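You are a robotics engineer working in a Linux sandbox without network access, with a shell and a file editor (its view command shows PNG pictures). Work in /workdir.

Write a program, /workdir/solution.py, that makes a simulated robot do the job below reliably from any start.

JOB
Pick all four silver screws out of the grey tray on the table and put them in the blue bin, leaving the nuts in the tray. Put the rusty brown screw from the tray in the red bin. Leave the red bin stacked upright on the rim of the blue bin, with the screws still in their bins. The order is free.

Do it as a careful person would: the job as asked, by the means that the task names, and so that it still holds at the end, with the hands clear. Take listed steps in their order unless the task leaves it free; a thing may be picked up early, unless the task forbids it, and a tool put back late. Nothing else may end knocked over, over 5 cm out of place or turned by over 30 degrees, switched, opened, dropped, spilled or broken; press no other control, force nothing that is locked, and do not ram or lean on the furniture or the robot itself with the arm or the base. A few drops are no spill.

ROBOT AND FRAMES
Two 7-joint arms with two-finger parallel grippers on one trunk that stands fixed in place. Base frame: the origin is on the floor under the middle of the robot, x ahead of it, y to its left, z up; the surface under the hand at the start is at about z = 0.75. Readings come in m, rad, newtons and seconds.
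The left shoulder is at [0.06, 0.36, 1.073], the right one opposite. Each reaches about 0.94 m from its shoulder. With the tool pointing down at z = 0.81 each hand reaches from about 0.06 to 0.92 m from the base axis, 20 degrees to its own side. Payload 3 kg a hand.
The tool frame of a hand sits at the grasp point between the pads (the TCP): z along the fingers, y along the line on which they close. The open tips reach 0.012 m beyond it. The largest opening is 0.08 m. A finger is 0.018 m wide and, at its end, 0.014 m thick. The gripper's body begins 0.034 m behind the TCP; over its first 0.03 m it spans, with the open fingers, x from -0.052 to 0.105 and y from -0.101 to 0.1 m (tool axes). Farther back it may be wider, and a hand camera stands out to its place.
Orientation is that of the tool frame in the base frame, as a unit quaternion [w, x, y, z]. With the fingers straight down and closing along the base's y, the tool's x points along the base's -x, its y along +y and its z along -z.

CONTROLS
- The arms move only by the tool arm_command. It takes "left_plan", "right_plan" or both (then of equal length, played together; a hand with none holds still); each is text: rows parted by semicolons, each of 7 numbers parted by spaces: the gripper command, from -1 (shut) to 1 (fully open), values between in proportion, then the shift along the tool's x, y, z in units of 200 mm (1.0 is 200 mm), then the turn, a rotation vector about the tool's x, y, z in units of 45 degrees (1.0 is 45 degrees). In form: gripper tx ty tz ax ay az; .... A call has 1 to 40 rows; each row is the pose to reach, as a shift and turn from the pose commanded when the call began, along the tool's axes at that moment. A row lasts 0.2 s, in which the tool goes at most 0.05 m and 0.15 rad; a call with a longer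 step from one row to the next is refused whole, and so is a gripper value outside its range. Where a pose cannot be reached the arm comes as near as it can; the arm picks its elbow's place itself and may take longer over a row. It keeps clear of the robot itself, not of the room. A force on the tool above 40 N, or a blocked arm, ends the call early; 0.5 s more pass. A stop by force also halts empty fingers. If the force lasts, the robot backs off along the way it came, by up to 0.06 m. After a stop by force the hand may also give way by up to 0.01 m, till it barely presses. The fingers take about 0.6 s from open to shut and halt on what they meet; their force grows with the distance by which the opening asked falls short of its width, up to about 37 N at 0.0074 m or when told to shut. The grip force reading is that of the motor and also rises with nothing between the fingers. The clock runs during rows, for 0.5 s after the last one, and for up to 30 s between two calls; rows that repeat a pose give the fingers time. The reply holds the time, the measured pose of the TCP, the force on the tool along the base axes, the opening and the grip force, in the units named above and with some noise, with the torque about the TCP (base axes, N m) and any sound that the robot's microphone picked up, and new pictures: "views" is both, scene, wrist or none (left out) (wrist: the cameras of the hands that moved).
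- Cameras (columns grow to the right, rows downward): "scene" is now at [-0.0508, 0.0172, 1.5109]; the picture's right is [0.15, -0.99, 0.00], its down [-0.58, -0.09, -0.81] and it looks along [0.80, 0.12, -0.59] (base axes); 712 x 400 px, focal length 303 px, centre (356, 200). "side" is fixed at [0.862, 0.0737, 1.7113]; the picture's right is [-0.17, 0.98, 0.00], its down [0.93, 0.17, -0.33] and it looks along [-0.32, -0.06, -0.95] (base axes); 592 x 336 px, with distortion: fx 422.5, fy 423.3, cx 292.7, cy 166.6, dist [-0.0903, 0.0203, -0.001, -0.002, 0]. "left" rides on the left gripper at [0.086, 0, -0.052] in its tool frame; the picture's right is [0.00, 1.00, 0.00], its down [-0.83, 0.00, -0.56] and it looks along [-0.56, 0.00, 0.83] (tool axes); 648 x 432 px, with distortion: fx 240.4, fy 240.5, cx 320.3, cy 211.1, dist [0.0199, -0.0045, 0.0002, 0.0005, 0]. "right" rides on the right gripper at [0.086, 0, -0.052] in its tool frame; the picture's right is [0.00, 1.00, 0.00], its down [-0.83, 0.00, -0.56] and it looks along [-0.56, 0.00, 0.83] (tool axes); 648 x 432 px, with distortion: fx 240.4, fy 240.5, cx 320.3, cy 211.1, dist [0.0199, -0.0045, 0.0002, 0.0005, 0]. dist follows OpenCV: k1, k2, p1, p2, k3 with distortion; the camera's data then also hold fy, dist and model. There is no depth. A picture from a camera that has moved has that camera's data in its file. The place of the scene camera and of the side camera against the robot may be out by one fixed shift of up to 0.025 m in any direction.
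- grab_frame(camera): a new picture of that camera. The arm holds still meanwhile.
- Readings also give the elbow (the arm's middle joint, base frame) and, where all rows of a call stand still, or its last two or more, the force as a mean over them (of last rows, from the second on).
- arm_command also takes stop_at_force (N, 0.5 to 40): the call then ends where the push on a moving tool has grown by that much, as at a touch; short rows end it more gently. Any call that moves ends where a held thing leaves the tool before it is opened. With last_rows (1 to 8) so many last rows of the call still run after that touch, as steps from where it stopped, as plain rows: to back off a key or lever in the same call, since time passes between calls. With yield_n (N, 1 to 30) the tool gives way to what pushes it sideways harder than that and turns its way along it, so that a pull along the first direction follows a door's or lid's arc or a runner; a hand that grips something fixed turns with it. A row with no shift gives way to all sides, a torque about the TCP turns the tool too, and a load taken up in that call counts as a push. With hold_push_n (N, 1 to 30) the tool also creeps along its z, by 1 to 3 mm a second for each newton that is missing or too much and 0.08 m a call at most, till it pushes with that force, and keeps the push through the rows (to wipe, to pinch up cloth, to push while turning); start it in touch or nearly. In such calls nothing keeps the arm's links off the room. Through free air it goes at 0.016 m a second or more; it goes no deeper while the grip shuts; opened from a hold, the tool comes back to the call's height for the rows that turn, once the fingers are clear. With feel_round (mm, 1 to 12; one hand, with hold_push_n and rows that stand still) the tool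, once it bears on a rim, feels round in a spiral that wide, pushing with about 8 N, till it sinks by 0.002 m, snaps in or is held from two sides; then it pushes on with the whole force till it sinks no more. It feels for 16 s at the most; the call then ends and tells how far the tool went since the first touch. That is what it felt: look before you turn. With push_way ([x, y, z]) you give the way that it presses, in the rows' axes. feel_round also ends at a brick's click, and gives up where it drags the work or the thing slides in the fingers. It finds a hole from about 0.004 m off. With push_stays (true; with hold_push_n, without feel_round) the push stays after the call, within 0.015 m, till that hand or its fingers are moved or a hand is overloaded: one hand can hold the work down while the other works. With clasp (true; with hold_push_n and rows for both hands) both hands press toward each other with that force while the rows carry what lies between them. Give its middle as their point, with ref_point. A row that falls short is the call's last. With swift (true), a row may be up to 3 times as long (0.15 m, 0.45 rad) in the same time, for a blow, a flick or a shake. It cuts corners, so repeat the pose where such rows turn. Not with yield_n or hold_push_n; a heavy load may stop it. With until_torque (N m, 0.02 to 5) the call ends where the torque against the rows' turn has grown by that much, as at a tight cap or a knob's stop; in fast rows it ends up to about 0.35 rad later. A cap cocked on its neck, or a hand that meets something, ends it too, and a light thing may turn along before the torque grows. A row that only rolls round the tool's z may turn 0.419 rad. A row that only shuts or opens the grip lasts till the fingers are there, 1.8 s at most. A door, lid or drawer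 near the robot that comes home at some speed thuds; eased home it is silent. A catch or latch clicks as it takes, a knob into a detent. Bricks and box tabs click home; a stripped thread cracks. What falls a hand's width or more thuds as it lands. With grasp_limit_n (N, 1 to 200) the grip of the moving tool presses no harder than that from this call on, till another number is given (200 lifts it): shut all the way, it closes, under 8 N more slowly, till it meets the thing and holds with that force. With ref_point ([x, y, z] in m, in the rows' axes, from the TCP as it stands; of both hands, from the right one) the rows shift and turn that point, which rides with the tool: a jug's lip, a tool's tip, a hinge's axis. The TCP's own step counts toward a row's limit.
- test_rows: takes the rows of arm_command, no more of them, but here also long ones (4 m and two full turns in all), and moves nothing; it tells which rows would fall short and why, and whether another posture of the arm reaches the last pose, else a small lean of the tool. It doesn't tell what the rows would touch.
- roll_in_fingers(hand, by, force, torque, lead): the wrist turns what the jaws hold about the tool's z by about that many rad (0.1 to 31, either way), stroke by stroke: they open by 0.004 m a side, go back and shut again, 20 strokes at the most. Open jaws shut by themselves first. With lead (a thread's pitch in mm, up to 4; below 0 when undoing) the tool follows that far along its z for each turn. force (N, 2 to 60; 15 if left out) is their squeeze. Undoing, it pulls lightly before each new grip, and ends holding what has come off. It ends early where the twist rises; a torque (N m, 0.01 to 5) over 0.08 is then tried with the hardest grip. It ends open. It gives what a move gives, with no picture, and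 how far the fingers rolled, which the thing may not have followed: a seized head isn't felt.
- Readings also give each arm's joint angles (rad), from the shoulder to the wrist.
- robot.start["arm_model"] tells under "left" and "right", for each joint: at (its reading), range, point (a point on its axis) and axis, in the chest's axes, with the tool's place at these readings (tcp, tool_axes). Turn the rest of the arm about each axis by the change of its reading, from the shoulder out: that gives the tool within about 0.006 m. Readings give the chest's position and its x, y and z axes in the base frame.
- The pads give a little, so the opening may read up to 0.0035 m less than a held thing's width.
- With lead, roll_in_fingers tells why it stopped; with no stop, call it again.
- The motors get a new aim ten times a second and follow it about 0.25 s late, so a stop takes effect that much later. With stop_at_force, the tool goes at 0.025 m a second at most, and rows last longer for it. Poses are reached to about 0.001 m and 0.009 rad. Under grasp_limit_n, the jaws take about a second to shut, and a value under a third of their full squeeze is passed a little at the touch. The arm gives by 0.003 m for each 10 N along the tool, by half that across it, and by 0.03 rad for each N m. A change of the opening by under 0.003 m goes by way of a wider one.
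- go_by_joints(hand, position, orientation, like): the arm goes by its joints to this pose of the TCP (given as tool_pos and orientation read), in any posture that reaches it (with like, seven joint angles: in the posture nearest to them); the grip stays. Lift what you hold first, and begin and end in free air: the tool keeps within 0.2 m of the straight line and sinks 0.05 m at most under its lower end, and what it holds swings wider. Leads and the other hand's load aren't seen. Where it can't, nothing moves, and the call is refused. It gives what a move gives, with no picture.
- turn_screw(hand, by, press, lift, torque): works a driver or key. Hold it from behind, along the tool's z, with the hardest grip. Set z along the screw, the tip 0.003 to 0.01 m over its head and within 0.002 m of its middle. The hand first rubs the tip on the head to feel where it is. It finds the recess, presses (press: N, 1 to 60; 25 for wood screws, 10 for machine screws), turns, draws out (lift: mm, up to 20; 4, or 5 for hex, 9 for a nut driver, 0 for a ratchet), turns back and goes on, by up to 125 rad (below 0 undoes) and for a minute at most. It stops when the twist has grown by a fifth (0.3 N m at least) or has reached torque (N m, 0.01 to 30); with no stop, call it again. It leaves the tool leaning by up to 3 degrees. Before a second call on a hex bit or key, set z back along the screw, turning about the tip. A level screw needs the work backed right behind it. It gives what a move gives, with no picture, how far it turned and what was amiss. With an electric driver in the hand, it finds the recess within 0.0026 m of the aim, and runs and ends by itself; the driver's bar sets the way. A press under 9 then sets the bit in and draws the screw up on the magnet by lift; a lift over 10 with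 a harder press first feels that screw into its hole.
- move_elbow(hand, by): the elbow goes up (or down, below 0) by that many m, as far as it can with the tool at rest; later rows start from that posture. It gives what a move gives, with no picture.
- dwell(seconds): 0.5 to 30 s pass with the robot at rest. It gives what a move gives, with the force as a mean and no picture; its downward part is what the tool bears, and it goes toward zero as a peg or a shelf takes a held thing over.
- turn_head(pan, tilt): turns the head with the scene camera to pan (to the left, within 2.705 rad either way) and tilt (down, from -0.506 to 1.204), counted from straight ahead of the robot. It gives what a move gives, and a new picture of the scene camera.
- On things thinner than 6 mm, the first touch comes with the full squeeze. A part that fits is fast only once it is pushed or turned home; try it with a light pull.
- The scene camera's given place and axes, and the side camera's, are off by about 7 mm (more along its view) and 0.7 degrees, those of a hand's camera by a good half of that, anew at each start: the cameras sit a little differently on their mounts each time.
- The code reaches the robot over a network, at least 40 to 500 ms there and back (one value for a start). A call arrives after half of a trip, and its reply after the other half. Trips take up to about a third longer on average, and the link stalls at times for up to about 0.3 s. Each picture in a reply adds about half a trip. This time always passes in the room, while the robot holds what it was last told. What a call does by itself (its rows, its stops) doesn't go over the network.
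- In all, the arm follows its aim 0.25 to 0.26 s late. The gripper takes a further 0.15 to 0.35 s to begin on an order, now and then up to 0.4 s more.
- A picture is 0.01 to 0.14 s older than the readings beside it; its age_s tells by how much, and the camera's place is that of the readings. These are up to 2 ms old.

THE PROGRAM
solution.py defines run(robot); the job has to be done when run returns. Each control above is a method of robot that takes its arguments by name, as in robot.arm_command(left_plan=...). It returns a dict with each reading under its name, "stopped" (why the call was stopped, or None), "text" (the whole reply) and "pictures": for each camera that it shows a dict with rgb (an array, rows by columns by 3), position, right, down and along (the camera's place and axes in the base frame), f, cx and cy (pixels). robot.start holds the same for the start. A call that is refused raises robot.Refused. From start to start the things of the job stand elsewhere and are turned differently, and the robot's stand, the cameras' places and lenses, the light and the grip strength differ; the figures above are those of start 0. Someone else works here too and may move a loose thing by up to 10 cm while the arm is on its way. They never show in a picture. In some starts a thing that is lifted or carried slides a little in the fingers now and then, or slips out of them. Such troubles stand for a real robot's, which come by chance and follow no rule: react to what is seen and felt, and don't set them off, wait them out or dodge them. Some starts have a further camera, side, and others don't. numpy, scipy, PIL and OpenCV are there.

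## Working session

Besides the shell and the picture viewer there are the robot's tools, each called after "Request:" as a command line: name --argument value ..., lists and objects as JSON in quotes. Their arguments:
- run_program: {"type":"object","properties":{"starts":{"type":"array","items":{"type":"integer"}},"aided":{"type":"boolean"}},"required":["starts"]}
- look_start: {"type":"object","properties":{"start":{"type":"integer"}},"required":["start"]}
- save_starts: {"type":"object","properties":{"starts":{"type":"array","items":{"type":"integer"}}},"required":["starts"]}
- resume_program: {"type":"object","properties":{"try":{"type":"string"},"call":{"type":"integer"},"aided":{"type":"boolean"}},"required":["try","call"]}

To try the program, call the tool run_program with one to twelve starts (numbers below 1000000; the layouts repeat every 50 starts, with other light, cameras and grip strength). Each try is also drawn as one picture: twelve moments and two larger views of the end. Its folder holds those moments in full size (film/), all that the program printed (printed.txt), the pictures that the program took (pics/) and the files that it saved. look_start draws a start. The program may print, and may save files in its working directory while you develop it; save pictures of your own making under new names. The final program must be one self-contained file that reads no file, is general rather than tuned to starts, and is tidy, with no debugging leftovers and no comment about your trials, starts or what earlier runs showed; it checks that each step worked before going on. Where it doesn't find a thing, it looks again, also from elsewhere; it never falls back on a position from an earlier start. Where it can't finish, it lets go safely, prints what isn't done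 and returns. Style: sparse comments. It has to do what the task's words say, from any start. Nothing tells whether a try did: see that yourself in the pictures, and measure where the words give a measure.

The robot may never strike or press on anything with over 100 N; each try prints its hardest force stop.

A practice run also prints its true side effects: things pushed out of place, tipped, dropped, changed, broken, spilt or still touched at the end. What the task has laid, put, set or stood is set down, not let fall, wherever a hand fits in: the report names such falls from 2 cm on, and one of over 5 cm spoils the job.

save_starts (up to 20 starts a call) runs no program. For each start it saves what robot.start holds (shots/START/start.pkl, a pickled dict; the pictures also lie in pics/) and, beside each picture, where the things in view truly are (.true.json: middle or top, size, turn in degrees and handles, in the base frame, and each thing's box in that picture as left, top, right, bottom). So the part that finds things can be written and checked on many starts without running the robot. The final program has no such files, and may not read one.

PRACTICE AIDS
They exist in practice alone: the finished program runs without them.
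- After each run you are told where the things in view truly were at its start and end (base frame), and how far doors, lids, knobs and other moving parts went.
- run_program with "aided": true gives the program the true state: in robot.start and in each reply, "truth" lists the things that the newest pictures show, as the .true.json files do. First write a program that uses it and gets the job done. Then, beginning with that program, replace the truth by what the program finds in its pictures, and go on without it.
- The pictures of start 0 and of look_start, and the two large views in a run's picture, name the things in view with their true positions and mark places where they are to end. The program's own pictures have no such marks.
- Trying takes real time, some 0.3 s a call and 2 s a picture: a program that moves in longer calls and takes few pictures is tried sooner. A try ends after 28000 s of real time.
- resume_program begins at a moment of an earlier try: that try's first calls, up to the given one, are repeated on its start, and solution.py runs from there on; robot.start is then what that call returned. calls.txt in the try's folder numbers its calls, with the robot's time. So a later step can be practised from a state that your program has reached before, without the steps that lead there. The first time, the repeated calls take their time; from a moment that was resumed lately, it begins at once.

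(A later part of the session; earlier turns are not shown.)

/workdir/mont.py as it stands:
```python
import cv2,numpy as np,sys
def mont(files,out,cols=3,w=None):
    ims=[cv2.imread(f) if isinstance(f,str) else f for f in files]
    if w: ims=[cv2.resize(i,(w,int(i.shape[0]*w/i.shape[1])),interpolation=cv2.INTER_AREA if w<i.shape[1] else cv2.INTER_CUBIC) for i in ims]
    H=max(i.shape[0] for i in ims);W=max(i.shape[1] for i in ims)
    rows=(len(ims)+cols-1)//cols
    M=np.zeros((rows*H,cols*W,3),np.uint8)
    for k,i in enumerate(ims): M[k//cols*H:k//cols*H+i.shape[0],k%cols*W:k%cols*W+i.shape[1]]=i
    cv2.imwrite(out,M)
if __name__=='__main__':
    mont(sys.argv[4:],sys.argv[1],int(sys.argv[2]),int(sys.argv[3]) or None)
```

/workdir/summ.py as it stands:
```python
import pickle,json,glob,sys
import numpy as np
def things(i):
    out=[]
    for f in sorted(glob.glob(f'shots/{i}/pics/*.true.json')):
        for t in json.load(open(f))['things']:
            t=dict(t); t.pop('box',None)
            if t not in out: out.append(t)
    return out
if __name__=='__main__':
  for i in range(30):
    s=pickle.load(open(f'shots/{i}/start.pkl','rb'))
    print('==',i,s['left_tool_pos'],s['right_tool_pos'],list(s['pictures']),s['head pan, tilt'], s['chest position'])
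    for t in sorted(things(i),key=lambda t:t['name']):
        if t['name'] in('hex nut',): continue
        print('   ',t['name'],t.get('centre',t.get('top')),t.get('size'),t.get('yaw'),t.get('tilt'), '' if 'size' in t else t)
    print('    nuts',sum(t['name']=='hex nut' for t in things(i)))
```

```bash
cd /workdir && cat src/c_parts.py src/d_motion.py
```

```text
# ---------------------------------------------------------------- screws and nuts

class Part:
    """A nut or a screw on a level surface; its x axis points to a screw's head."""

    SCREW = [rod((-12, 3), (8.5, 3)), rod((8.5, 5.6), (9.5, 5.6), (12, 2.5))]
    NUT, HOLE = [rod((-2.5, 5.4), (2.5, 5.4))], rod((2.5, 2.4))
    REST = {"lying": (-7.5 * DEG, 4.5 * MM), "standing": (90 * DEG, 12 * MM), "nut": (-90 * DEG, 2.5 * MM)}

    def __init__(self, form, yaw, spot, score=0.0):
        self.form, self.yaw, self.spot, self.score = form, yaw, spot, score
        pitch, height = self.REST[form]
        self.pose = Pose(spot + UP * height, about(UP, yaw) @ about(Y, pitch))
        self.pieces = [self.pose.apply(piece) for piece in (self.NUT if form == "nut" else self.SCREW)]
        self.axis = self.pose.apply(np.outer(span(9 * MM, 3 * MM) * (form != "nut"), X))
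        self.colour = None

    def gap(self, other):
        return norm(self.axis[:, None, :2] - other.axis[:, :2]).min()

    def contrast(self, view, evidence, spots):
        """How much more evidence lies inside the part's outline than round it, were it at each of the spots."""
        centre = view.project(self.spot)
        pixel = norm(view.project(self.spot + view.pose.R[:, 0] * MM) - centre)
        half = int(np.clip(32 * pixel, 8, 120))

        def drawn(pieces):
            outlines = [(view.project(piece) - centre + half) * 3 + 1 for piece in pieces]
            return fill((6 * half + 3,) * 2, outlines)

        inside = drawn(self.pieces)
        band = cv2.distanceTransform((~inside).astype(np.uint8), cv2.DIST_L2, 3) / (3 * pixel)
        kernel = inside / inside.sum() - ((band > 0.7) & (band < 3.5)) / ((band > 0.7) & (band < 3.5)).sum()
        if self.form == "nut":
            kernel = (kernel - 2 * drawn([self.pose.apply(self.HOLE)]) / inside.sum()) * 1.1
        kernel = cv2.resize(kernel, (2 * half + 1,) * 2, interpolation=cv2.INTER_AREA) * 9
        pixels = view.project(spots)
        low = np.clip(pixels.min(axis=0) - half - 2, 0, np.array(evidence.shape[::-1]) - 2).astype(int)
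        high = np.maximum(pixels.max(axis=0) + half + 3, low + 2).astype(int)
        window = evidence[low[1]:high[1], low[0]:high[0]]
        return sample(cv2.filter2D(window, -1, kernel, borderType=cv2.BORDER_CONSTANT), pixels - low)


FORMS = [("nut", 0.0), ("standing", 0.0)] + [("lying", yaw) for yaw in np.arange(0, 360, 10) * DEG]


def standing_out(view, level):
    """For each pixel: how clearly it differs from the surface round it, and how much redder it is."""
    ground = cv2.medianBlur(view.rgb.astype(np.uint8), 45).astype(np.float32)
    ratio = np.log((cv2.GaussianBlur(view.rgb, (0, 0), 0.6) + 15) / (ground + 15))
    redness = ratio[..., 0] - ratio[..., 2]
    if level > TABLE + FOAM / 2:
        return np.clip((ratio.max(axis=2) - 0.2) / 0.35, 0, 1), redness
    return np.clip((np.abs(redness) + 0.3 * np.abs(ratio[..., 1]) - 0.1) / 0.2, 0, 1), redness


def find_parts(views, middle, radius, visible, forms=FORMS):
    """The parts on the level of `middle`, clearest first. `visible(view, spots)` says where a view shows that level."""
    axis = span(radius, MM)
    spots = middle + np.stack(np.meshgrid(axis, axis, [0]), axis=-1)[:, :, 0]
    images = [standing_out(view, middle[2]) for view in views]
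    shown = np.array([visible(view, spots) for view in views])
    hints = np.array([sample(cv2.GaussianBlur(evidence, (0, 0), 1.5), view.project(spots + UP * 3 * MM))
                      for view, (evidence, _) in zip(views, images)])
    enough = shown.sum(axis=0) >= min(2, len(views))
    seeds = enough & ((hints * shown).sum(axis=0) > 0.45 * shown.sum(axis=0))
    candidates = []
    for blob in blobs(morph(morph(seeds, cv2.MORPH_OPEN, 1), cv2.MORPH_DILATE, 5) & enough, 30)[:40]:
        near, weight = spots[blob], shown[:, blob]
        for form, yaw in forms:
            model = Part(form, yaw, near.mean(axis=0))
            scores = np.array([model.contrast(view, evidence, near) if seen.any() else np.zeros(len(near))
                               for view, (evidence, _), seen in zip(views, images, weight)])
            score = ((scores * weight).sum(axis=0) / weight.sum(axis=0) + np.where(weight, scores, 1).min(axis=0)) / 2
            while score.max() > 0.25:
                candidates.append(Part(form, yaw, near[score.argmax()], score.max()))
                score[norm(near - near[score.argmax()]) < 8 * MM] = 0
    parts = []
    for part in sorted(candidates, key=lambda part: -part.score):
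        if all(part.gap(other) > 6 * MM for other in parts):
            redness = [np.median(sample(red, view.project(part.axis))) for view, (_, red) in zip(views, images)
                       if visible(view, part.spot)]
            part.colour = "rusty" if np.mean(redness or 0) > 0.5 else "silver"
            parts.append(part)
    return parts


# ---------------------------------------------------------------- room and arms

class Ground:
    """Heights over the table: the boxes, the small parts, and whatever has not been seen to be free."""

    CORNER, CELL, SIZE, COARSE = np.array([-0.1, -0.88]), 2 * MM, (640, 880), 4

    def __init__(self):
        index = np.moveaxis(np.indices(self.SIZE), 0, -1)
        self.cells = np.dstack([self.CORNER + (index + 0.5) * self.CELL, np.full(self.SIZE, TABLE)])
        self.coarse = self.cells[self.COARSE // 2::self.COARSE, self.COARSE // 2::self.COARSE]
        self.unknown = np.where(self.coarse[..., 0] < 0.2, TABLE, TALL)
        self.build([], [])

    def carve(self, view, boxes):
        """A ray that reaches the wood, or a known box, has crossed free air."""
        free = view.wood()
        boxes = sorted(boxes, key=lambda box: box.pose.p[2] + box.top)
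        for z in np.arange(TABLE, TALL, 0.015):
            while boxes and boxes[0].pose.p[2] + boxes[0].top <= z + MM:
                free = free | (view.draw(boxes.pop(0).placed()) & ~view.covered)
            sure = morph(morph(free, cv2.MORPH_CLOSE, 2), cv2.MORPH_ERODE, 2)
            higher = self.unknown > z
            seen = sample(sure, view.project(self.coarse[higher] + UP * (z - TABLE))) > 0.9
            self.unknown[higher] = np.where(seen, z, self.unknown[higher])

    def build(self, boxes, parts):
        for box in boxes:
            self.unknown[box.covers(self.coarse, 6 * MM)] = TABLE
        for part in parts:
            self.unknown[norm(self.coarse - part.spot) < 0.03] = TABLE
        height = np.kron(cv2.dilate(self.unknown, disc(1)), np.ones((self.COARSE, self.COARSE)))
        for box in boxes:
            under = box.covers(self.cells)
            u, v, _ = box.pose.local(self.cells[under]).T
            top = box.pose.apply(np.column_stack([u, v, box.relief(u, v)]))[:, 2]
            height[under] = np.maximum(height[under], top)
        height = cv2.dilate(height, disc(1))
        for part in parts:
            points = np.vstack(part.pieces)
            under = fill(self.SIZE, [((points[:, :2] - self.CORNER) / self.CELL - 0.5)[:, ::-1]])
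            height[under] = np.maximum(height[under], points[:, 2].max())
        self.tight, self.wide = (cv2.dilate(height.astype(np.float32), disc(cells)) for cells in (1, 8))

    def at(self, points, wide=False):
        i, j = (np.clip((points[..., k] - self.CORNER[k]) / self.CELL, 0, self.SIZE[k] - 1).astype(int) for k in (0, 1))
        return (self.wide if wide else self.tight)[i, j]

    def clearance(self, poses, cloud, wide=False):
        """How far each pose can sink before a point of the cloud touches."""
        gaps = [np.zeros(0)]
        for first in range(0, len(poses.p), 1000):
            points = poses[first:first + 1000].apply(cloud)
            gaps.append((points[..., 2] - self.at(points, wide)).min(axis=1))
        return np.concatenate(gaps)


class Arm:
    WRIST_BEHIND, WRIST_ASIDE, LENGTH = 0.207, 0.088, 0.714

    def __init__(self, robot, side, ground):
        self.robot, self.side, self.ground = robot, side, ground
        self.sign = 1 if side == "left" else -1
        model = robot.start["arm_model"][side]
        self.shoulder = np.add(robot.start["chest position"], model["point"][0])
        self.spin_range = model["range"][6]
        self.read(robot.start)
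        self.aim, self.grip = self.tool, self.opening
        self.load = np.zeros((0, 3))
        self.mount = np.zeros(6)

    def read(self, reply):
        w, x, y, z = reply[self.side + "_orientation"]
        self.tool = Pose(reply[self.side + "_tool_pos"], Rotation.from_quat([x, y, z, w]).as_matrix())
        self.opening = reply[self.side + "_opening"]

    def picture(self):
        return self.robot.grab_frame(camera=self.side)["pictures"][self.side]

    def calibrate(self):
        for _ in range(3):
            mount, share = Pads().mount(self.picture(), self.tool, self.opening)
            if share > 0.8:
                self.mount = mount
                return
        raise Trouble(f"the {self.side} camera does not show the finger pads")

    def view(self, cover=()):
        own = fingers(self.opening) + [grid((-30, 18), (-100, 100), (-34, -36)) * MM]
        return View(self.picture(), self.mount, [self.tool.apply(piece) for piece in own] + list(cover))

    def cloud(self, opening=None):
        return np.vstack([HAND, self.load] + fingers(max(self.grip, self.opening) if opening is None else opening))

    def chart(self, poses):
        """Position, lean and yaw, with the yaw unwound as the wrist's last joint has to go; and that joint's angle."""
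        pointing = poses.R[..., 2]
        axis = np.cross(-UP, pointing)
        lean = axis * (np.arccos(np.clip(-pointing[..., 2], -1, 1)) / np.maximum(norm(axis), 1e-9))[..., None]
        flat = turn(-lean) @ poses.R @ DOWN
        outward = poses.p - self.shoulder
        bearing, middle = np.arctan2(outward[..., 1], outward[..., 0]), np.mean(self.spin_range)
        spin = middle + wrap(self.sign * (np.arctan2(flat[..., 1, 0], flat[..., 0, 0]) - bearing) - middle)
        return np.concatenate([poses.p, lean[..., :2], (bearing + self.sign * spin)[..., None]], axis=-1), spin

    def strain(self, poses):
        """A cost for coming near the arm's limits; infinite beyond them."""
        pointing = poses.R[..., 2]
        wrist = poses.p - self.WRIST_BEHIND * pointing - self.shoulder
        along = (wrist * pointing).sum(axis=-1)
        spare = self.LENGTH - np.hypot(along, norm(np.cross(wrist, pointing)) - self.WRIST_ASIDE)
        spin = self.chart(poses)[1]
        spare_spin = np.minimum(spin - self.spin_range[0], self.spin_range[1] - spin) - 0.15
        cost = np.exp(-np.abs(spare) / 0.01) + 2 * np.exp(-np.abs(spare_spin) / 0.25)
        return np.where((spare > 0) & (spare_spin > 0), cost, np.inf)

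    def effort(self, poses):
        return self.strain(poses) + 0.2 * np.abs(self.chart(poses)[0][..., 5] - self.chart(self.aim)[0][5])

    def line(self, start, end):
        step = start.step_to(end)
        count = int(max(norm(step[:3]) / 0.035, norm(step[3:]) / 0.13)) + 1
        return [start.nudged(step * (k + 1) / count) for k in range(count)]

    def route(self, goal, margin=0.02):
        """A way to the goal that keeps the hand and its load above the ground."""
        start, end = self.chart(self.aim)[0], self.chart(goal)[0]
        count = int(max(norm((end - start)[:2]) / 0.025, norm((end - start)[3:]) / 0.11)) + 1
        way = np.linspace(start, end, 3 * count + 1)
        poses = Pose(way[:, :3], turn(way[:, 3:] * [1, 1, 0]) @ attitudes(way[:, 5]))
        needed = way[:, 2] - self.ground.clearance(poses, self.cloud(), wide=True) + margin
        apart = np.abs(np.subtract.outer(*[np.arange(len(way))] * 2))
        poses.p[:, 2] = np.maximum(way[:, 2], (needed - 0.01 * np.maximum(apart - 3, 0)).max(axis=1))
        corners = [self.aim] + [poses[k] for k in range(0, len(way), 3)] + [goal]
        return [pose for a, b in zip(corners, corners[1:]) for pose in self.line(a, b)]

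    def plan(self, poses):
        steps = np.array([self.aim.step_to(pose) for pose in poses]) / np.repeat([0.2, 45 * DEG], 3)
        grip = np.clip(self.grip / 0.04 - 1, -1, 1)
        return {self.side + "_plan": ";".join(" ".join(f"{n:.5f}" for n in (grip, *step)) for step in steps)}

    def can_follow(self, poses):
        thinned = poses[::-1][::len(poses) // 40 + 1][::-1]
        return "fall short" not in self.robot.test_rows(**self.plan(thinned))["text"]

    def follow(self, poses, **options):
        """Go through the poses; tells whether something stopped the arm on the way."""
        for first in range(0, len(poses), 40):
            rows = poses[first:first + 40]
            reply = self.robot.arm_command(**self.plan(rows), **options)
            self.read(reply)
            error = rows[-1].step_to(self.tool)
            if reply["stopped"] or norm(error[:3]) > 4 * MM or norm(error[3:]) > 0.03:
                self.aim = self.tool
                if reply["stopped"]:
                    return True
                raise Trouble(f"the {self.side} arm fell short")
            self.aim = rows[-1].nudged(0.35 * error)
        return False

    def travel(self, goal):
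        if self.follow(self.route(goal)):
            raise Trouble(f"the {self.side} arm was stopped on its way")

    def feel(self, goal, force=2.5):
        """Go straight toward the goal; tells whether the hand touched something first."""
        return self.follow(self.line(self.aim, goal), stop_at_force=force)

    def rise(self, height):
        self.follow(self.line(self.aim, self.aim.shifted(UP * height)))

        self.grip = opening
        self.follow([self.aim] * 4)

    def hover(self, goals, cost, height):
        """Go to `height` over the cheapest goal that the arm can reach, and return that goal's index."""
        order = np.argsort(cost)[:np.isfinite(cost).sum()]
        for _ in range(12):
            if not len(order):
                break
            goal = goals[order[0]]
            above = goal.shifted(UP * height)
            if self.can_follow(self.route(above) + [goal]):
                self.travel(above)
                return order[0]
            order = order[norm(rotation_vector(goal.R.T @ goals.R[order])) > 8 * DEG]
        raise Trouble(f"the {self.side} arm cannot get there")

    def park(self):
        home = Pose(self.shoulder + [0.33, 0.2 * self.sign, 0.05], attitudes(0.3 * self.sign))
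        if norm(home.p - self.aim.p) > 0.01:
            self.travel(home)
```

```bash
cd /workdir && cat src/e_job.py
```

```text
# ---------------------------------------------------------------- choosing poses

def leaning(R):
    return np.arccos(np.clip(-R[..., 2, 2], -1, 1))


def vantages(arm, target, distance, unlike):
    """Poses from which the hand's camera sees the target, from another side than in the views `unlike`."""
    yaw, pitch, angle, far = grid(YAWS, np.arange(-30, 16, 15) * DEG, np.array([12, 22, 32]) * DEG,
                                  distance * np.array([1, 1.2, 1.45, 1.75, 2.1])).T
    R = attitudes(yaw, pitch)
    ray = (R @ about(Y, -angle))[..., 2]
    poses = Pose(target - ray * far[:, None] - R @ CAMERA, R)
    cost = 5 * np.log(far / distance) + ((angle - pitch - 24 * DEG) / (15 * DEG)) ** 2 + np.abs(pitch) * 1.5
    for view in unlike:
        earlier = (target - view.pose.p) / norm(target - view.pose.p)
        cost += 5 * np.maximum(1 - norm(ray - earlier) / 0.7, 0)
    cost[arm.ground.clearance(poses, arm.cloud(), wide=True) < 0.015] = np.inf
    return poses, cost + arm.effort(poses)


class Hold:
    """A way to take a screw: the jaws' turns against it, their opening, and the place along it."""

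    def __init__(self, turns, opening, along, cost):
        self.turns, self.opening, self.along, self.cost = np.array(turns) * DEG, opening * MM, along * MM, cost

    def poses(self, arm, screw, R=None):
        if R is None:
            R = attitudes(*grid(screw.yaw + self.turns, np.array([0, 6, 12, 17, 22, 28, -6, -12, -17, -22, -28]) * DEG,
                                span(15 * DEG, 1.5 * DEG)).T)
        spot = screw.pose.apply(X * self.along)
        low_side = np.clip(-R[:, 2, 0] * 25, -6, 6) * MM
        poses = Pose(spot - R[..., 2] * TIP - R[..., 0] * low_side[:, None], R)
        tips = np.vstack(fingers(self.opening))
        air = 9 * MM if screw.form == "standing" else 0
        poses.p[:, 2] += screw.spot[2] + air - poses.apply(tips)[..., 2].min(axis=1)
        bite = TIP - ((spot - poses.p) * R[..., 2]).sum(axis=1)
        cost = self.cost + 4 * np.exp(-bite / (1.5 * MM)) + (leaning(R) / (20 * DEG)) ** 2 + arm.effort(poses)
        cost[bite < MM] = np.inf
        able = np.isfinite(cost)
        swept = np.vstack([tips] + fingers(max(self.opening - 0.016, 0)) + [HAND + UP * 1.5 * MM])
        cost[able] += np.where(arm.ground.clearance(poses[able], swept) > -0.3 * MM, 0, np.inf)
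        return poses, cost


HOLDS = {"standing": [Hold(range(0, 360, 15), 22, -8, 0)],
         "lying": [Hold([0, 180], 16, -2, 0), Hold([0, 180], 17, 9, 1), Hold([0, 180], 13, -8, 2),
                   Hold([20, -20, 160, 200], 22, 0, 2), Hold([90, 270], 35, 0, 3)]}


def releases(arm, bin, load, R=None):
    """Poses that bring the load as near the bin's floor as the hand can go."""
    if R is None:
        R = bin.pose.R @ attitudes(*grid(YAWS, span(30 * DEG, 10 * DEG), span(24 * DEG, 8 * DEG)).T)
    spots = bin.pose.apply(grid([-30, -5, 20, 28, 36], [-8, 0, 8], [0]) * MM + UP * 0.03)
    R, spots = np.repeat(R, len(spots), axis=0), np.tile(spots, (len(R), 1))
    poses = Pose(spots - R[..., 2] * TIP, R)
    poses = poses[np.isfinite(arm.strain(poses))]
    poses.p[:, 2] -= arm.ground.clearance(poses, np.vstack([HAND, load] + fingers(RELEASE))) - 2.5 * MM
    fall = poses.apply(load)[..., 2].min(axis=1, initial=np.inf) - bin.pose.p[2] - BIN_FLOOR
    cost = np.maximum(fall - 0.012, 0) / 0.004 + (leaning(poses.R) / (20 * DEG)) ** 2 + arm.effort(poses)
    return poses, np.where(fall < 0.042, cost, np.inf)


def bin_grips():
    """Tool poses, in a bin's frame, that pinch a side wall at its middle rib."""
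    side, yaw, pitch = grid([1, -1], [0, np.pi], span(28 * DEG, 4 * DEG)).T
    return Pose(np.column_stack([side * 0 - 12, side * 43.2, 51 + 8 * np.abs(pitch)]) * MM, attitudes(yaw, pitch))


def seat(blue, side, outward=0.0, height=BIN_LEDGE, roll=0.0):
    """The red bin over the blue one, rolled about its feet on the gripped side."""
    feet = Y * side * BIN_FOOT
    R = about(X, -side * roll)
    return blue.pose @ Pose(feet - R @ feet + [0.5 * MM, side * outward, height], R)


RELEASE, BIN_OPENING = 22 * MM, 32 * MM


# ---------------------------------------------------------------- the job

class Job:
    def __init__(self, robot):
        self.robot, self.ground = robot, Ground()
        self.arms = [Arm(robot, side, self.ground) for side in ("left", "right")]
        self.tray, self.red, self.blue = Tray(), Bin("red"), Bin("blue")
        self.bins = {"silver": self.blue, "rusty": self.red}
        self.left_to_do = {"silver": 4, "rusty": 1}
        self.stacked = False
        self.parts, self.strays = [], []

    # ------------------------------------------------------------ looking

    def boxes(self):
        return [box for box in (self.tray, self.red, self.blue) if box.pose]

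    def update(self, without=None):
        self.ground.build(self.boxes(), [part for part in self.parts if part is not without])

    def nearest_arm(self, point):
        return min(self.arms, key=lambda arm: norm(point - arm.shoulder))

    def other(self, arm):
        return self.arms[arm is self.arms[0]]

    def look(self, arm, target, distance, unlike=()):
        self.other(arm).park()
        arm.hover(*vantages(arm, target, distance, unlike), 0.0)
        view = arm.view()
        self.ground.carve(view, self.boxes())
        self.update()
        return view

    def hints(self, box):
        """Where the box may be: where it was, where the head sees it, where a hand sees it."""
        if box.pose:
            yield box.pose
            box.pose = None
        for arm in self.arms:
            arm.park()
        for pan in (0.15, 0.7, -0.5):
            yield from box.guesses(View(self.robot.turn_head(pan=pan, tilt=0.85)["pictures"]["scene"]))[:1]
        for spot in grid([0.4, 0.7], [0.4, 0.1, -0.3], [TABLE]):
            yield from box.guesses(self.look(self.nearest_arm(spot), spot, 0.38))[:2]

    def locate(self, box, arm=None, looks=2):
        """Measure the box's pose with a hand's camera; returns the views."""
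        for pose in self.hints(box):
            for _ in range(2):
                views = []
                while len(views) < looks:
                    middle = pose.apply(UP * box.patch_level)
                    views.append(self.look(arm or self.nearest_arm(middle), middle, box.distance, views))
                    pose, share = box.find(views, pose)
                    if share < 0.6:
                        break
                else:
                    box.pose = pose
                    self.update()
                    return views
                pose, share = box.find(views[-1:], pose)
                if share < 0.4:
                    break
        raise Trouble(f"the {box.name} was not found")

    def on_foam(self, view, spots):
        return view.shows(spots) & (sample(self.tray.shape(view, self.tray.pose, 3 * MM), view.project(spots)) > 0.9)

    def on_table(self, view, spots):
        boxes = morph(view.draw([piece for box in self.boxes() for piece in box.placed()]), cv2.MORPH_DILATE, 3)
        bare = morph(view.wood(), cv2.MORPH_CLOSE, 12) & ~boxes
        return view.shows(spots) & (sample(bare, view.project(spots)) > 0.9)

    def scan(self, views, middle, radius, forms=FORMS):
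        return find_parts(views, middle, radius, self.on_foam if middle[2] > TABLE + FOAM / 2 else self.on_table, forms)

    def survey(self):
        views = self.locate(self.tray, looks=3)
        self.parts = self.scan(views, np.append(self.tray.pose.p[:2], TABLE + FOAM), 0.22)
        for spot in self.strays:
            views = []
            for _ in range(2):
                views.append(self.look(self.nearest_arm(spot), spot, 0.2, views))
            self.parts += self.scan(views, spot, 0.15)
        self.update()

    def screws(self, colour):
        return [part for part in self.parts if part.form != "nut" and part.colour == colour and part.score > 0.45]

    # ------------------------------------------------------------ screws

    def plan_pick(self, screw):
        """The arm and hold for a screw; an arm that also reaches the bin is preferred."""
        self.update(without=screw)
        options = []
        for arm in self.arms:
            picks = [(hold.poses(arm, screw)[1].min(), hold) for hold in HOLDS[screw.form]]
            cost, hold = min(picks, key=lambda pick: pick[0])
            if np.isfinite(cost):
                cost += min(releases(arm, self.bins[screw.colour], UP[None] * TIP)[1].min(initial=np.inf), 14)
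                options.append((cost, arm, hold))
        self.update()
        if not options:
            self.parts.remove(screw)
            raise Trouble("no hand can take hold of the screw")
        return min(options, key=lambda option: option[0])[1:]

    def pick(self, screw):
        arm, hold = self.plan_pick(screw)
        views = []
        for _ in range(2):
            views.append(self.look(arm, screw.spot, 0.15, views))
        seen = self.scan(views, screw.spot, 0.06)
        self.parts = [part for part in self.parts if np.abs(part.spot - screw.spot).max() > 0.045]
        self.parts += [part for part in seen if np.abs(part.spot - screw.spot).max() <= 0.045]
        screw = next((part for part in self.screws(screw.colour) if part.gap(screw) < 5 * MM), None)
        if screw is None:
            raise Trouble("the screw is not where it was seen")
        arm, hold = self.plan_pick(screw)
        self.other(arm).park()
        self.update(without=screw)
        poses, cost = hold.poses(arm, screw)
        self.update()
        arm.grip = hold.opening
        goal = poses[arm.hover(poses, cost, 0.045)]
        close = self.scan([arm.view()], screw.spot, 0.03, [(screw.form, screw.yaw)])
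        close = [part for part in close if norm(part.spot - screw.spot) < 5 * MM and part.score > 0.4]
        if not close:
            self.parts.remove(screw)
            raise Trouble("the screw has moved")
        goal = goal.shifted(close[0].spot - screw.spot)
        arm.follow(arm.line(arm.aim, goal.shifted(UP * 0.03)))
        touched = arm.feel(goal if screw.form == "standing" else goal.shifted(-UP * 3 * MM))
        early = touched and arm.tool.p[2] > goal.p[2] + 3 * MM
        if not early:
            arm.set_grip(0)
        self.parts.remove(screw)
        self.update()
        in_hand = arm.tool.inverse() @ close[0].pose
        arm.rise(0.03)
        if early or not 2.5 * MM < arm.opening < hold.opening - 3 * MM:
            arm.set_grip(hold.opening)
            raise Trouble("the fingers did not get the screw")
        arm.load = in_hand.apply(np.vstack(Part.SCREW)[::2])
        return arm, goal.shifted(-screw.spot)

    def check_held(self, arm):
        if arm.opening < 2.5 * MM:
            arm.load = np.zeros((0, 3))
            raise Trouble("the load slipped out of the fingers")

    def deposit(self, arm, bin):
        self.locate(bin, arm, looks=1)
        self.check_held(arm)
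        poses, cost = releases(arm, bin, arm.load)
        goal = poses[arm.hover(poses, cost, 0.085)]
        pose, share = bin.refine([arm.view()], bin.pose, bin.FLAT, (4, 3))
        if share < 0.5:
            raise Trouble(f"the {bin.name} has moved")
        arm.follow(arm.line(arm.aim, goal.shifted(UP * 0.06)))
        arm.feel(goal, 3)
        self.check_held(arm)
        if arm.tool.p[2] > goal.p[2] + 0.012:
            raise Trouble(f"the hand met something over the {bin.name}")
        arm.set_grip(RELEASE)
        arm.load = np.zeros((0, 3))
        arm.rise(0.07)

    def set_down(self, arm, rest):
        """Lay the held screw on the bare table between the arms; `rest` is the tool's pose over its resting place."""
        self.look(arm, np.array([0.42, 0, TABLE]), 0.3)
        room = cv2.distanceTransform((self.ground.tight < TABLE + MM).astype(np.uint8), cv2.DIST_L2, 3) * Ground.CELL
        x, y, yaw = grid(np.arange(0.28, 0.66, 0.03), span(0.33, 0.03), YAWS).T
        spots = np.column_stack([x, y, np.full(len(x), TABLE)])
        poses = Pose(spots, about(UP, yaw)) @ rest
        free = sample(room, ((spots[:, :2] - Ground.CORNER) / Ground.CELL)[:, ::-1])
        cost = arm.effort(poses) + 40 * np.maximum(0.12 - free, 0) + 5 * norm(spots - [0.45, 0, TABLE])
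        cost[(free < 0.04) | (self.ground.clearance(poses, HAND) < 4 * MM)] = np.inf
        best = arm.hover(poses, cost, 0.03)
        self.strays.append(spots[best])
        arm.feel(poses[best].shifted(-UP * 4 * MM))
        arm.set_grip(RELEASE)
        arm.load = np.zeros((0, 3))
        arm.rise(0.04)

    def bring(self, colour):
        if not self.screws(colour):
            self.survey()
        if not self.screws(colour):
            raise Trouble(f"no {colour} screw is in sight")
        bin = self.bins[colour]
        arm, rest = self.pick(self.screws(colour)[0])
        for _ in range(3):
            if not np.isfinite(releases(arm, bin, arm.load)[1]).any():
                break
            try:
                self.deposit(arm, bin)
                self.left_to_do[colour] -= 1
                return
            except Trouble as trouble:
                print(trouble)
                if arm.opening < 2.5 * MM:
                    self.strays.append(np.append(arm.tool.p[:2], TABLE))
                self.check_held(arm)
        self.set_down(arm, rest)

    # ------------------------------------------------------------ stacking

    def plan_grip(self):
        grips, options = bin_grips(), []
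        sides = np.sign(grips.p[:, 1])
        cloud = np.vstack([HAND] + fingers(BIN_OPENING))
        here = self.red.pose @ grips
        there = [seat(self.blue, side, -3 * MM, BIN_LEDGE, 5 * DEG) @ grips[k] for k, side in enumerate(sides)]
        rolled = Pose([pose.p for pose in there], [pose.R for pose in there])
        level = seat(self.blue, 1) @ grips
        for arm in self.arms:
            cost = (leaning(grips.R) / (12 * DEG)) ** 2 + arm.effort(here) + arm.strain(level) + arm.strain(rolled)
            for poses in (here, rolled, level):
                cost[self.ground.clearance(poses, cloud) < 2 * MM] = np.inf
            options.append((cost.min(), arm, cost))
        return min(options, key=lambda option: option[0])[1:]

    def take_red(self):
        arm, cost = self.plan_grip()
        self.other(arm).park()
        arm.grip = BIN_OPENING
        grip = bin_grips()[arm.hover(self.red.pose @ bin_grips(), cost, 0.075)]
        pose, share = self.red.refine([arm.view()], self.red.pose, self.red.FLAT, (4, 3))
        if share < 0.5:
            raise Trouble("the red bin has moved")
        goal = self.red.pose @ grip
        arm.follow(arm.line(arm.aim, goal.shifted(UP * 0.045)))
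        if arm.feel(goal, 3):
            raise Trouble("the fingers met the red bin's rim")
        arm.set_grip(0)
        if not 4 * MM < arm.opening < 14 * MM:
            arm.set_grip(BIN_OPENING)
            raise Trouble("the fingers did not get the red bin's wall")
        arm.load = grip.local(np.vstack([frame((-85, 85), (-51, 51), -z) for z in (0, 75)]))
        self.red.pose = None
        self.update()
        arm.rise(0.03)
        return arm, grip

    def place_red(self, arm, grip):
        side = np.sign(grip.p[1])

        def tool(*args):
            return seat(self.blue, side, *args) @ grip

        def height():
            return self.blue.pose.local(arm.tool.apply(grip.local(Y * side * BIN_FOOT)))[2]

        arm.travel(tool(-3 * MM, BIN_RIM + 0.02, 5 * DEG))
        arm.view()
        touched = arm.feel(tool(-3 * MM, BIN_LEDGE - 5 * MM, 5 * DEG), 2)
        ledge = height()
        print("ledge", touched, ledge)
        if not touched or abs(ledge - BIN_LEDGE) > 3 * MM:
            raise Trouble("the red bin's feet missed the blue bin's ledge")
        arm.follow([tool(-3 * MM, ledge + 2 * MM, 5 * DEG)])
        arm.feel(tool(2 * MM, ledge + 2 * MM, 5 * DEG), 6)
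        arm.feel(tool(2 * MM, ledge + 2 * MM, 0), 4)
        touched = arm.feel(tool(2 * MM, ledge - 3 * MM, 0), 2)
        print("seated", touched, height())
        arm.set_grip(BIN_OPENING)
        arm.load = np.zeros((0, 3))
        self.red.pose = seat(self.blue, side)
        self.update()
        arm.rise(0.06)

    def stack(self):
        self.locate(self.blue)
        self.locate(self.red)
        arm, grip = self.take_red()
        self.place_red(arm, grip)
        views = []
        for _ in range(2):
            views.append(self.look(arm, self.red.pose.apply(UP * 0.04), 0.22, views))
        pose, share = self.red.refine(views, self.red.pose, np.repeat([0.01, 0.1], 3))
        print("stack", share, seat(self.blue, 1).step_to(pose))
        self.stacked = True

    # ------------------------------------------------------------ all of it

    def next_step(self):
        colours = [colour for colour, count in self.left_to_do.items() if count]
        if colours:
            self.bring(colours[0])
        else:
            self.stack()

    def do(self):
        for arm in self.arms:
            arm.calibrate()
            arm.park()
        for bin in (self.red, self.blue):
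            self.locate(bin)
        for _ in range(18):
            try:
                self.next_step()
            except Trouble as trouble:
                print(trouble)
            if self.stacked:
                break
        for arm in self.arms:
            arm.park()


def run(robot):
    Job(robot).do()
```

```bash
cd /workdir && cat dev/wrap.py dev/dv.py dev/t_plan.py; ls runs shots v | head -120
```

```text
# ======== practice wrapper (not part of the final program)
import pickle, time, traceback
np.set_printoptions(suppress=True, linewidth=170, precision=4)
LOG, TRUTH, CLOCK = [], {"now": [], "last": {}}, [0.0]


def _pack(v):
    return dict(png=cv2.imencode(".png", v.rgb.astype(np.uint8))[1], p=v.pose.p, R=v.pose.R, focal=v.focal, centre=v.centre,
                dist=v.dist, covered=np.packbits(v.covered), truth=v.truth)


class Spy:
    def __init__(self, robot):
        self.robot, self.start, self.Refused, self.n = robot, robot.start, robot.Refused, 0

    def __getattr__(self, name):
        def call(**kw):
            self.n += 1
            r = getattr(self.robot, name)(**kw)
            CLOCK[0] = r.get("time_s", CLOCK[0])
            if r.get("stopped") and not ("stop_at_force" in kw and "touch" in r["stopped"]):
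                print(f"      #{self.n} STOP {r['stopped'][:150]}")
            for line in r["text"].split("\n"):
                if "sound" in line.lower():
                    print(f"      #{self.n} {line[:150]}")
            if name == "test_rows" and "fall short" in r["text"]:
                print(f"      #{self.n} test_rows {r['text'][:200]}")
            if r.get("pictures") and "truth" in r:
                TRUTH["now"] = r["truth"]
                for t in r["truth"]:
                    if t["name"] in ("red parts bin", "blue parts bin", "grey tray", "rusty screw"):
                        old = TRUTH["last"].get(t["name"])
                        if old and (norm(np.subtract(old["centre"], t["centre"])) > 0.0025 or abs(old["yaw"] - t["yaw"]) > 2) and t["name"] != "rusty screw":
                            print(f"      #{self.n} TRUTH {t['name']} {old['centre']} {old['yaw']} -> {t['centre']} {t['yaw']} tilt {t['tilt']}")
                        TRUTH["last"][t["name"]] = t
            return r
        return call


_view_init = View.__init__
def _init(self, *a, **k):
    _view_init(self, *a, **k)
    self.truth = TRUTH["now"]
    self.index = len(VIEWS)
    VIEWS.append(_pack(self))
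VIEWS = []
View.__init__ = _init


def _show(x):
    if isinstance(x, Part):
        return f"{x.form}/{x.colour}/{round(x.yaw / DEG)}@{x.spot[:2].round(3)}:{x.score:.2f}"
    if isinstance(x, Arm):
        return x.side
    if isinstance(x, Box):
        return x.name
    if isinstance(x, Pose):
        return f"{x.p.round(4)} yaw {np.degrees(np.arctan2(x.R[1, 0], x.R[0, 0])):.1f} p/r {np.degrees(np.arcsin(-x.R[2, 0])):.1f}/{np.degrees(np.arcsin(x.R[2, 1])):.1f}"
    if isinstance(x, Hold):
        return f"hold(open {x.opening}, along {x.along})"
    if isinstance(x, (tuple, list)):
        return "(" + ", ".join(_show(y) for y in x[:8]) + ")"
    if isinstance(x, View):
        return f"v{x.index}"
    if isinstance(x, np.ndarray):
        return str(x.round(4)) if x.size < 7 else "..."
    return f"{x:.4f}" if isinstance(x, float) else str(x)[:30]


def _trace(cls, name, result=True, after=None):
    if not hasattr(cls, name):
        return
    f = getattr(cls, name)
    def g(self, *a, **k):
        if not result:
            print(f"[{CLOCK[0]:.0f}s] {name} {_show(a)}")
        r = f(self, *a, **k)
        if result:
            print(f"    {name} {_show(self) if cls is not Job else ''} {_show(a)} -> {_show(r) if not after else after(self, a, r)}")
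        return r
    setattr(cls, name, g)


for _n in ("survey", "pick", "deposit", "set_down", "take_red", "place_red", "stack", "locate", "rake", "check_stack", "reposition_red"):
    _trace(Job, _n, False)
_trace(Job, "plan_pick")
_trace(Box, "find")
_trace(Arm, "feel", after=lambda s, a, r: f"{r} at {_show(s.tool)}")
_trace(Arm, "set_grip", after=lambda s, a, r: f"{s.opening}")
_trace(Arm, "calibrate", after=lambda s, a, r: f"{s.mount}")

_refine = Shape.refine
def _logged_refine(self, views, start, slack, *a, **k):
    r = _refine(self, views, start, slack, *a, **k)
    if isinstance(self, Box):
        LOG.append(("refine", self.name, [v.index for v in views], (start.p, start.R), (r[0].p, r[0].R), r[1]))
        import sys
        if sys._getframe(1).f_code.co_name != "fit":
            print(f"    refine {self.name} {_show(views)} step {start.step_to(r[0]) * 1000} share {r[1]:.2f}")
    return r
Shape.refine = _logged_refine

_scan = Job.scan
def _logged_scan(self, views, middle, radius, *a):
    parts = _scan(self, views, middle, radius, *a)
    LOG.append(("scan", [v.index for v in views], middle, radius, a, [(b.pose.p, b.pose.R) if b.pose else None for b in (self.tray, self.red, self.blue)]))
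    true = [t for v in views for t in v.truth if "screw" in t["name"]]
    out = []
    for p in parts:
        if p.form != "nut" and p.score > 0.4:
            d = min([norm(np.subtract(t["centre"], p.pose.p)) for t in true], default=9)
            out.append(_show(p) + (f" err {d * 1000:.1f}" if d < 0.007 else " FALSE" if true or views[-1].truth else ""))
            if d >= 0.007 and views[-1].truth and OVERRIDE:
                p.score = 0.3
    print(f"    scan {_show(views)} nuts {sum(p.form == 'nut' for p in parts)} | " + " | ".join(out))
    return parts
Job.scan = _logged_scan

_run = run
def run(robot):
    t = time.process_time()
    try:
        _run(Spy(robot))
    except Exception:
        print(traceback.format_exc())
    print("cpu", round(time.process_time() - t), "clock", CLOCK[0], "views", len(VIEWS))
    pickle.dump((VIEWS, LOG), open("log.pkl", "wb"))
import sys,pickle,time,glob,json; sys.path[:0]=['.','dev']
exec(''.join(open(f).read() for f in sorted(glob.glob('src/[a-e]_*.py'))))
from xlib import quat2R
from mont import mont
from summ import things
np.set_printoptions(suppress=True,linewidth=170,precision=4)
def start(i): return pickle.load(open(f'shots/{i}/start.pkl','rb'))
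def mount_of(s,h): return Pads().mount(s['pictures'][h],Pose(s[h+'_tool_pos'],quat2R(s[h+'_orientation'])),s[h+'_opening'])[0]
def yaw(p): return round(float(np.degrees(np.arctan2(p.R[1,0],p.R[0,0]))),2)
def overlay(v,b,pose,s=1,pad=None):
    pts,n,seen=b.edges(v,pose,3); px=v.project(pose.apply(pts))
    x0,y0,x1,y1=0,0,9999,9999
    if pad and len(px): x0,y0=np.maximum(px.min(0)-pad,0).astype(int); x1,y1=(px.max(0)+pad).astype(int)
    im=cv2.resize(v.rgb[y0:y1,x0:x1,::-1].astype(np.uint8),None,fx=s,fy=s,interpolation=cv2.INTER_CUBIC)
    gap=((seen-px)*n).sum(1); f=lambda q:tuple(np.round((q-[x0,y0]+.5)*s-.5).astype(int))
    for q,nn,g in zip(px,n,gap):
        cv2.circle(im,f(q),1,(0,255,0) if abs(g)<1.5 else (255,0,255),-1)
        if np.isfinite(g): cv2.line(im,f(q),f(q+nn*g*5),(0,0,0),1)
    return im
exec(open('dev/dv.py').read())
class Fake:
    def __init__(s,i): s.start=start(i)
def truthjob(i):
    J=Job(Fake(i)); T={}
    for t in things(i): T.setdefault(t['name'],t)
    J.ground.unknown[:]=TABLE
    for b,n in ((J.red,'red parts bin'),(J.blue,'blue parts bin')):
        if n not in T: return None
        b.pose=Pose([*T[n]['centre'][:2],TABLE],about(UP,(T[n]['yaw']-90)*DEG))
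    c=np.array([*T.get('grey tray',T.get('foam insert',{'centre':np.add(T.get('rusty screw',{'centre':[0,0,0]})['centre'],[.062,0,0])}))['centre'][:2],TABLE]); J.tray.pose=Pose(c,np.eye(3))
    for f,col,x,y in (('standing','silver',-.05,.06),('standing','silver',.01,-.06),('lying','silver',-.062,-.06),('lying','silver',.058,-.06),('lying','rusty',-.062,0)):
        p=Part(f,0.,c+[x,y,FOAM],.9); p.colour=col; J.parts.append(p)
    J.update(); return J
def att(R): 
    return '%d/%d'%(np.degrees(np.arcsin(-R[2,0])),np.degrees(np.arcsin(R[2,1])))
if __name__=='__main__':
  for i in map(int,sys.argv[1:]):
    J=truthjob(i); t=time.time()
    if not J: print(i,'missing'); continue
    out=[]
    for s in list(J.parts):
        try: arm,hold=J.plan_pick(s)
        except Trouble: out.append('NONE'); continue
        J.update(s); P,c=hold.poses(arm,s); k=c.argmin(); bite=TIP-P[k].local(s.pose.apply(X*hold.along))[2]; J.update()
        Q,d=releases(arm,J.bins[s.colour],UP[None]*TIP)
        r='relay' if not np.isfinite(d).any() else '%d'%((Q[d.argmin()].apply(UP*TIP)[2]-.753)*1000)
        out.append(f"{arm.side[0]}{HOLDS[s.form].index(hold)} {att(P.R[k])} b{bite*1000:.1f} f{r}")
        J.parts.remove(s)
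    arm,c=J.plan_grip(); Q,d=releases(J.arms[0],J.blue,UP[None]*TIP)
    print(i,J.tray.pose.p[:2],J.blue.pose.p[:2],yaw(J.blue.pose),J.red.pose.p[:2],yaw(J.red.pose),'\n   ',' | '.join(out),'|| stack',arm.side[0],round(c.min(),1),att(bin_grips().R[c.argmin()]),'Lblue',np.isfinite(d).any(),round(time.time()-t,1),flush=True)
runs:
003_start9
004_start9
005_start9
006_start9
007_start9

shots:
0
1
10
11
12
13
14
15
16
17
18
19
2
20
21
22
23
24
25
26
27
28
29
3
4
5
6
7
8
9

v:
a.png
b.png
c.png
```

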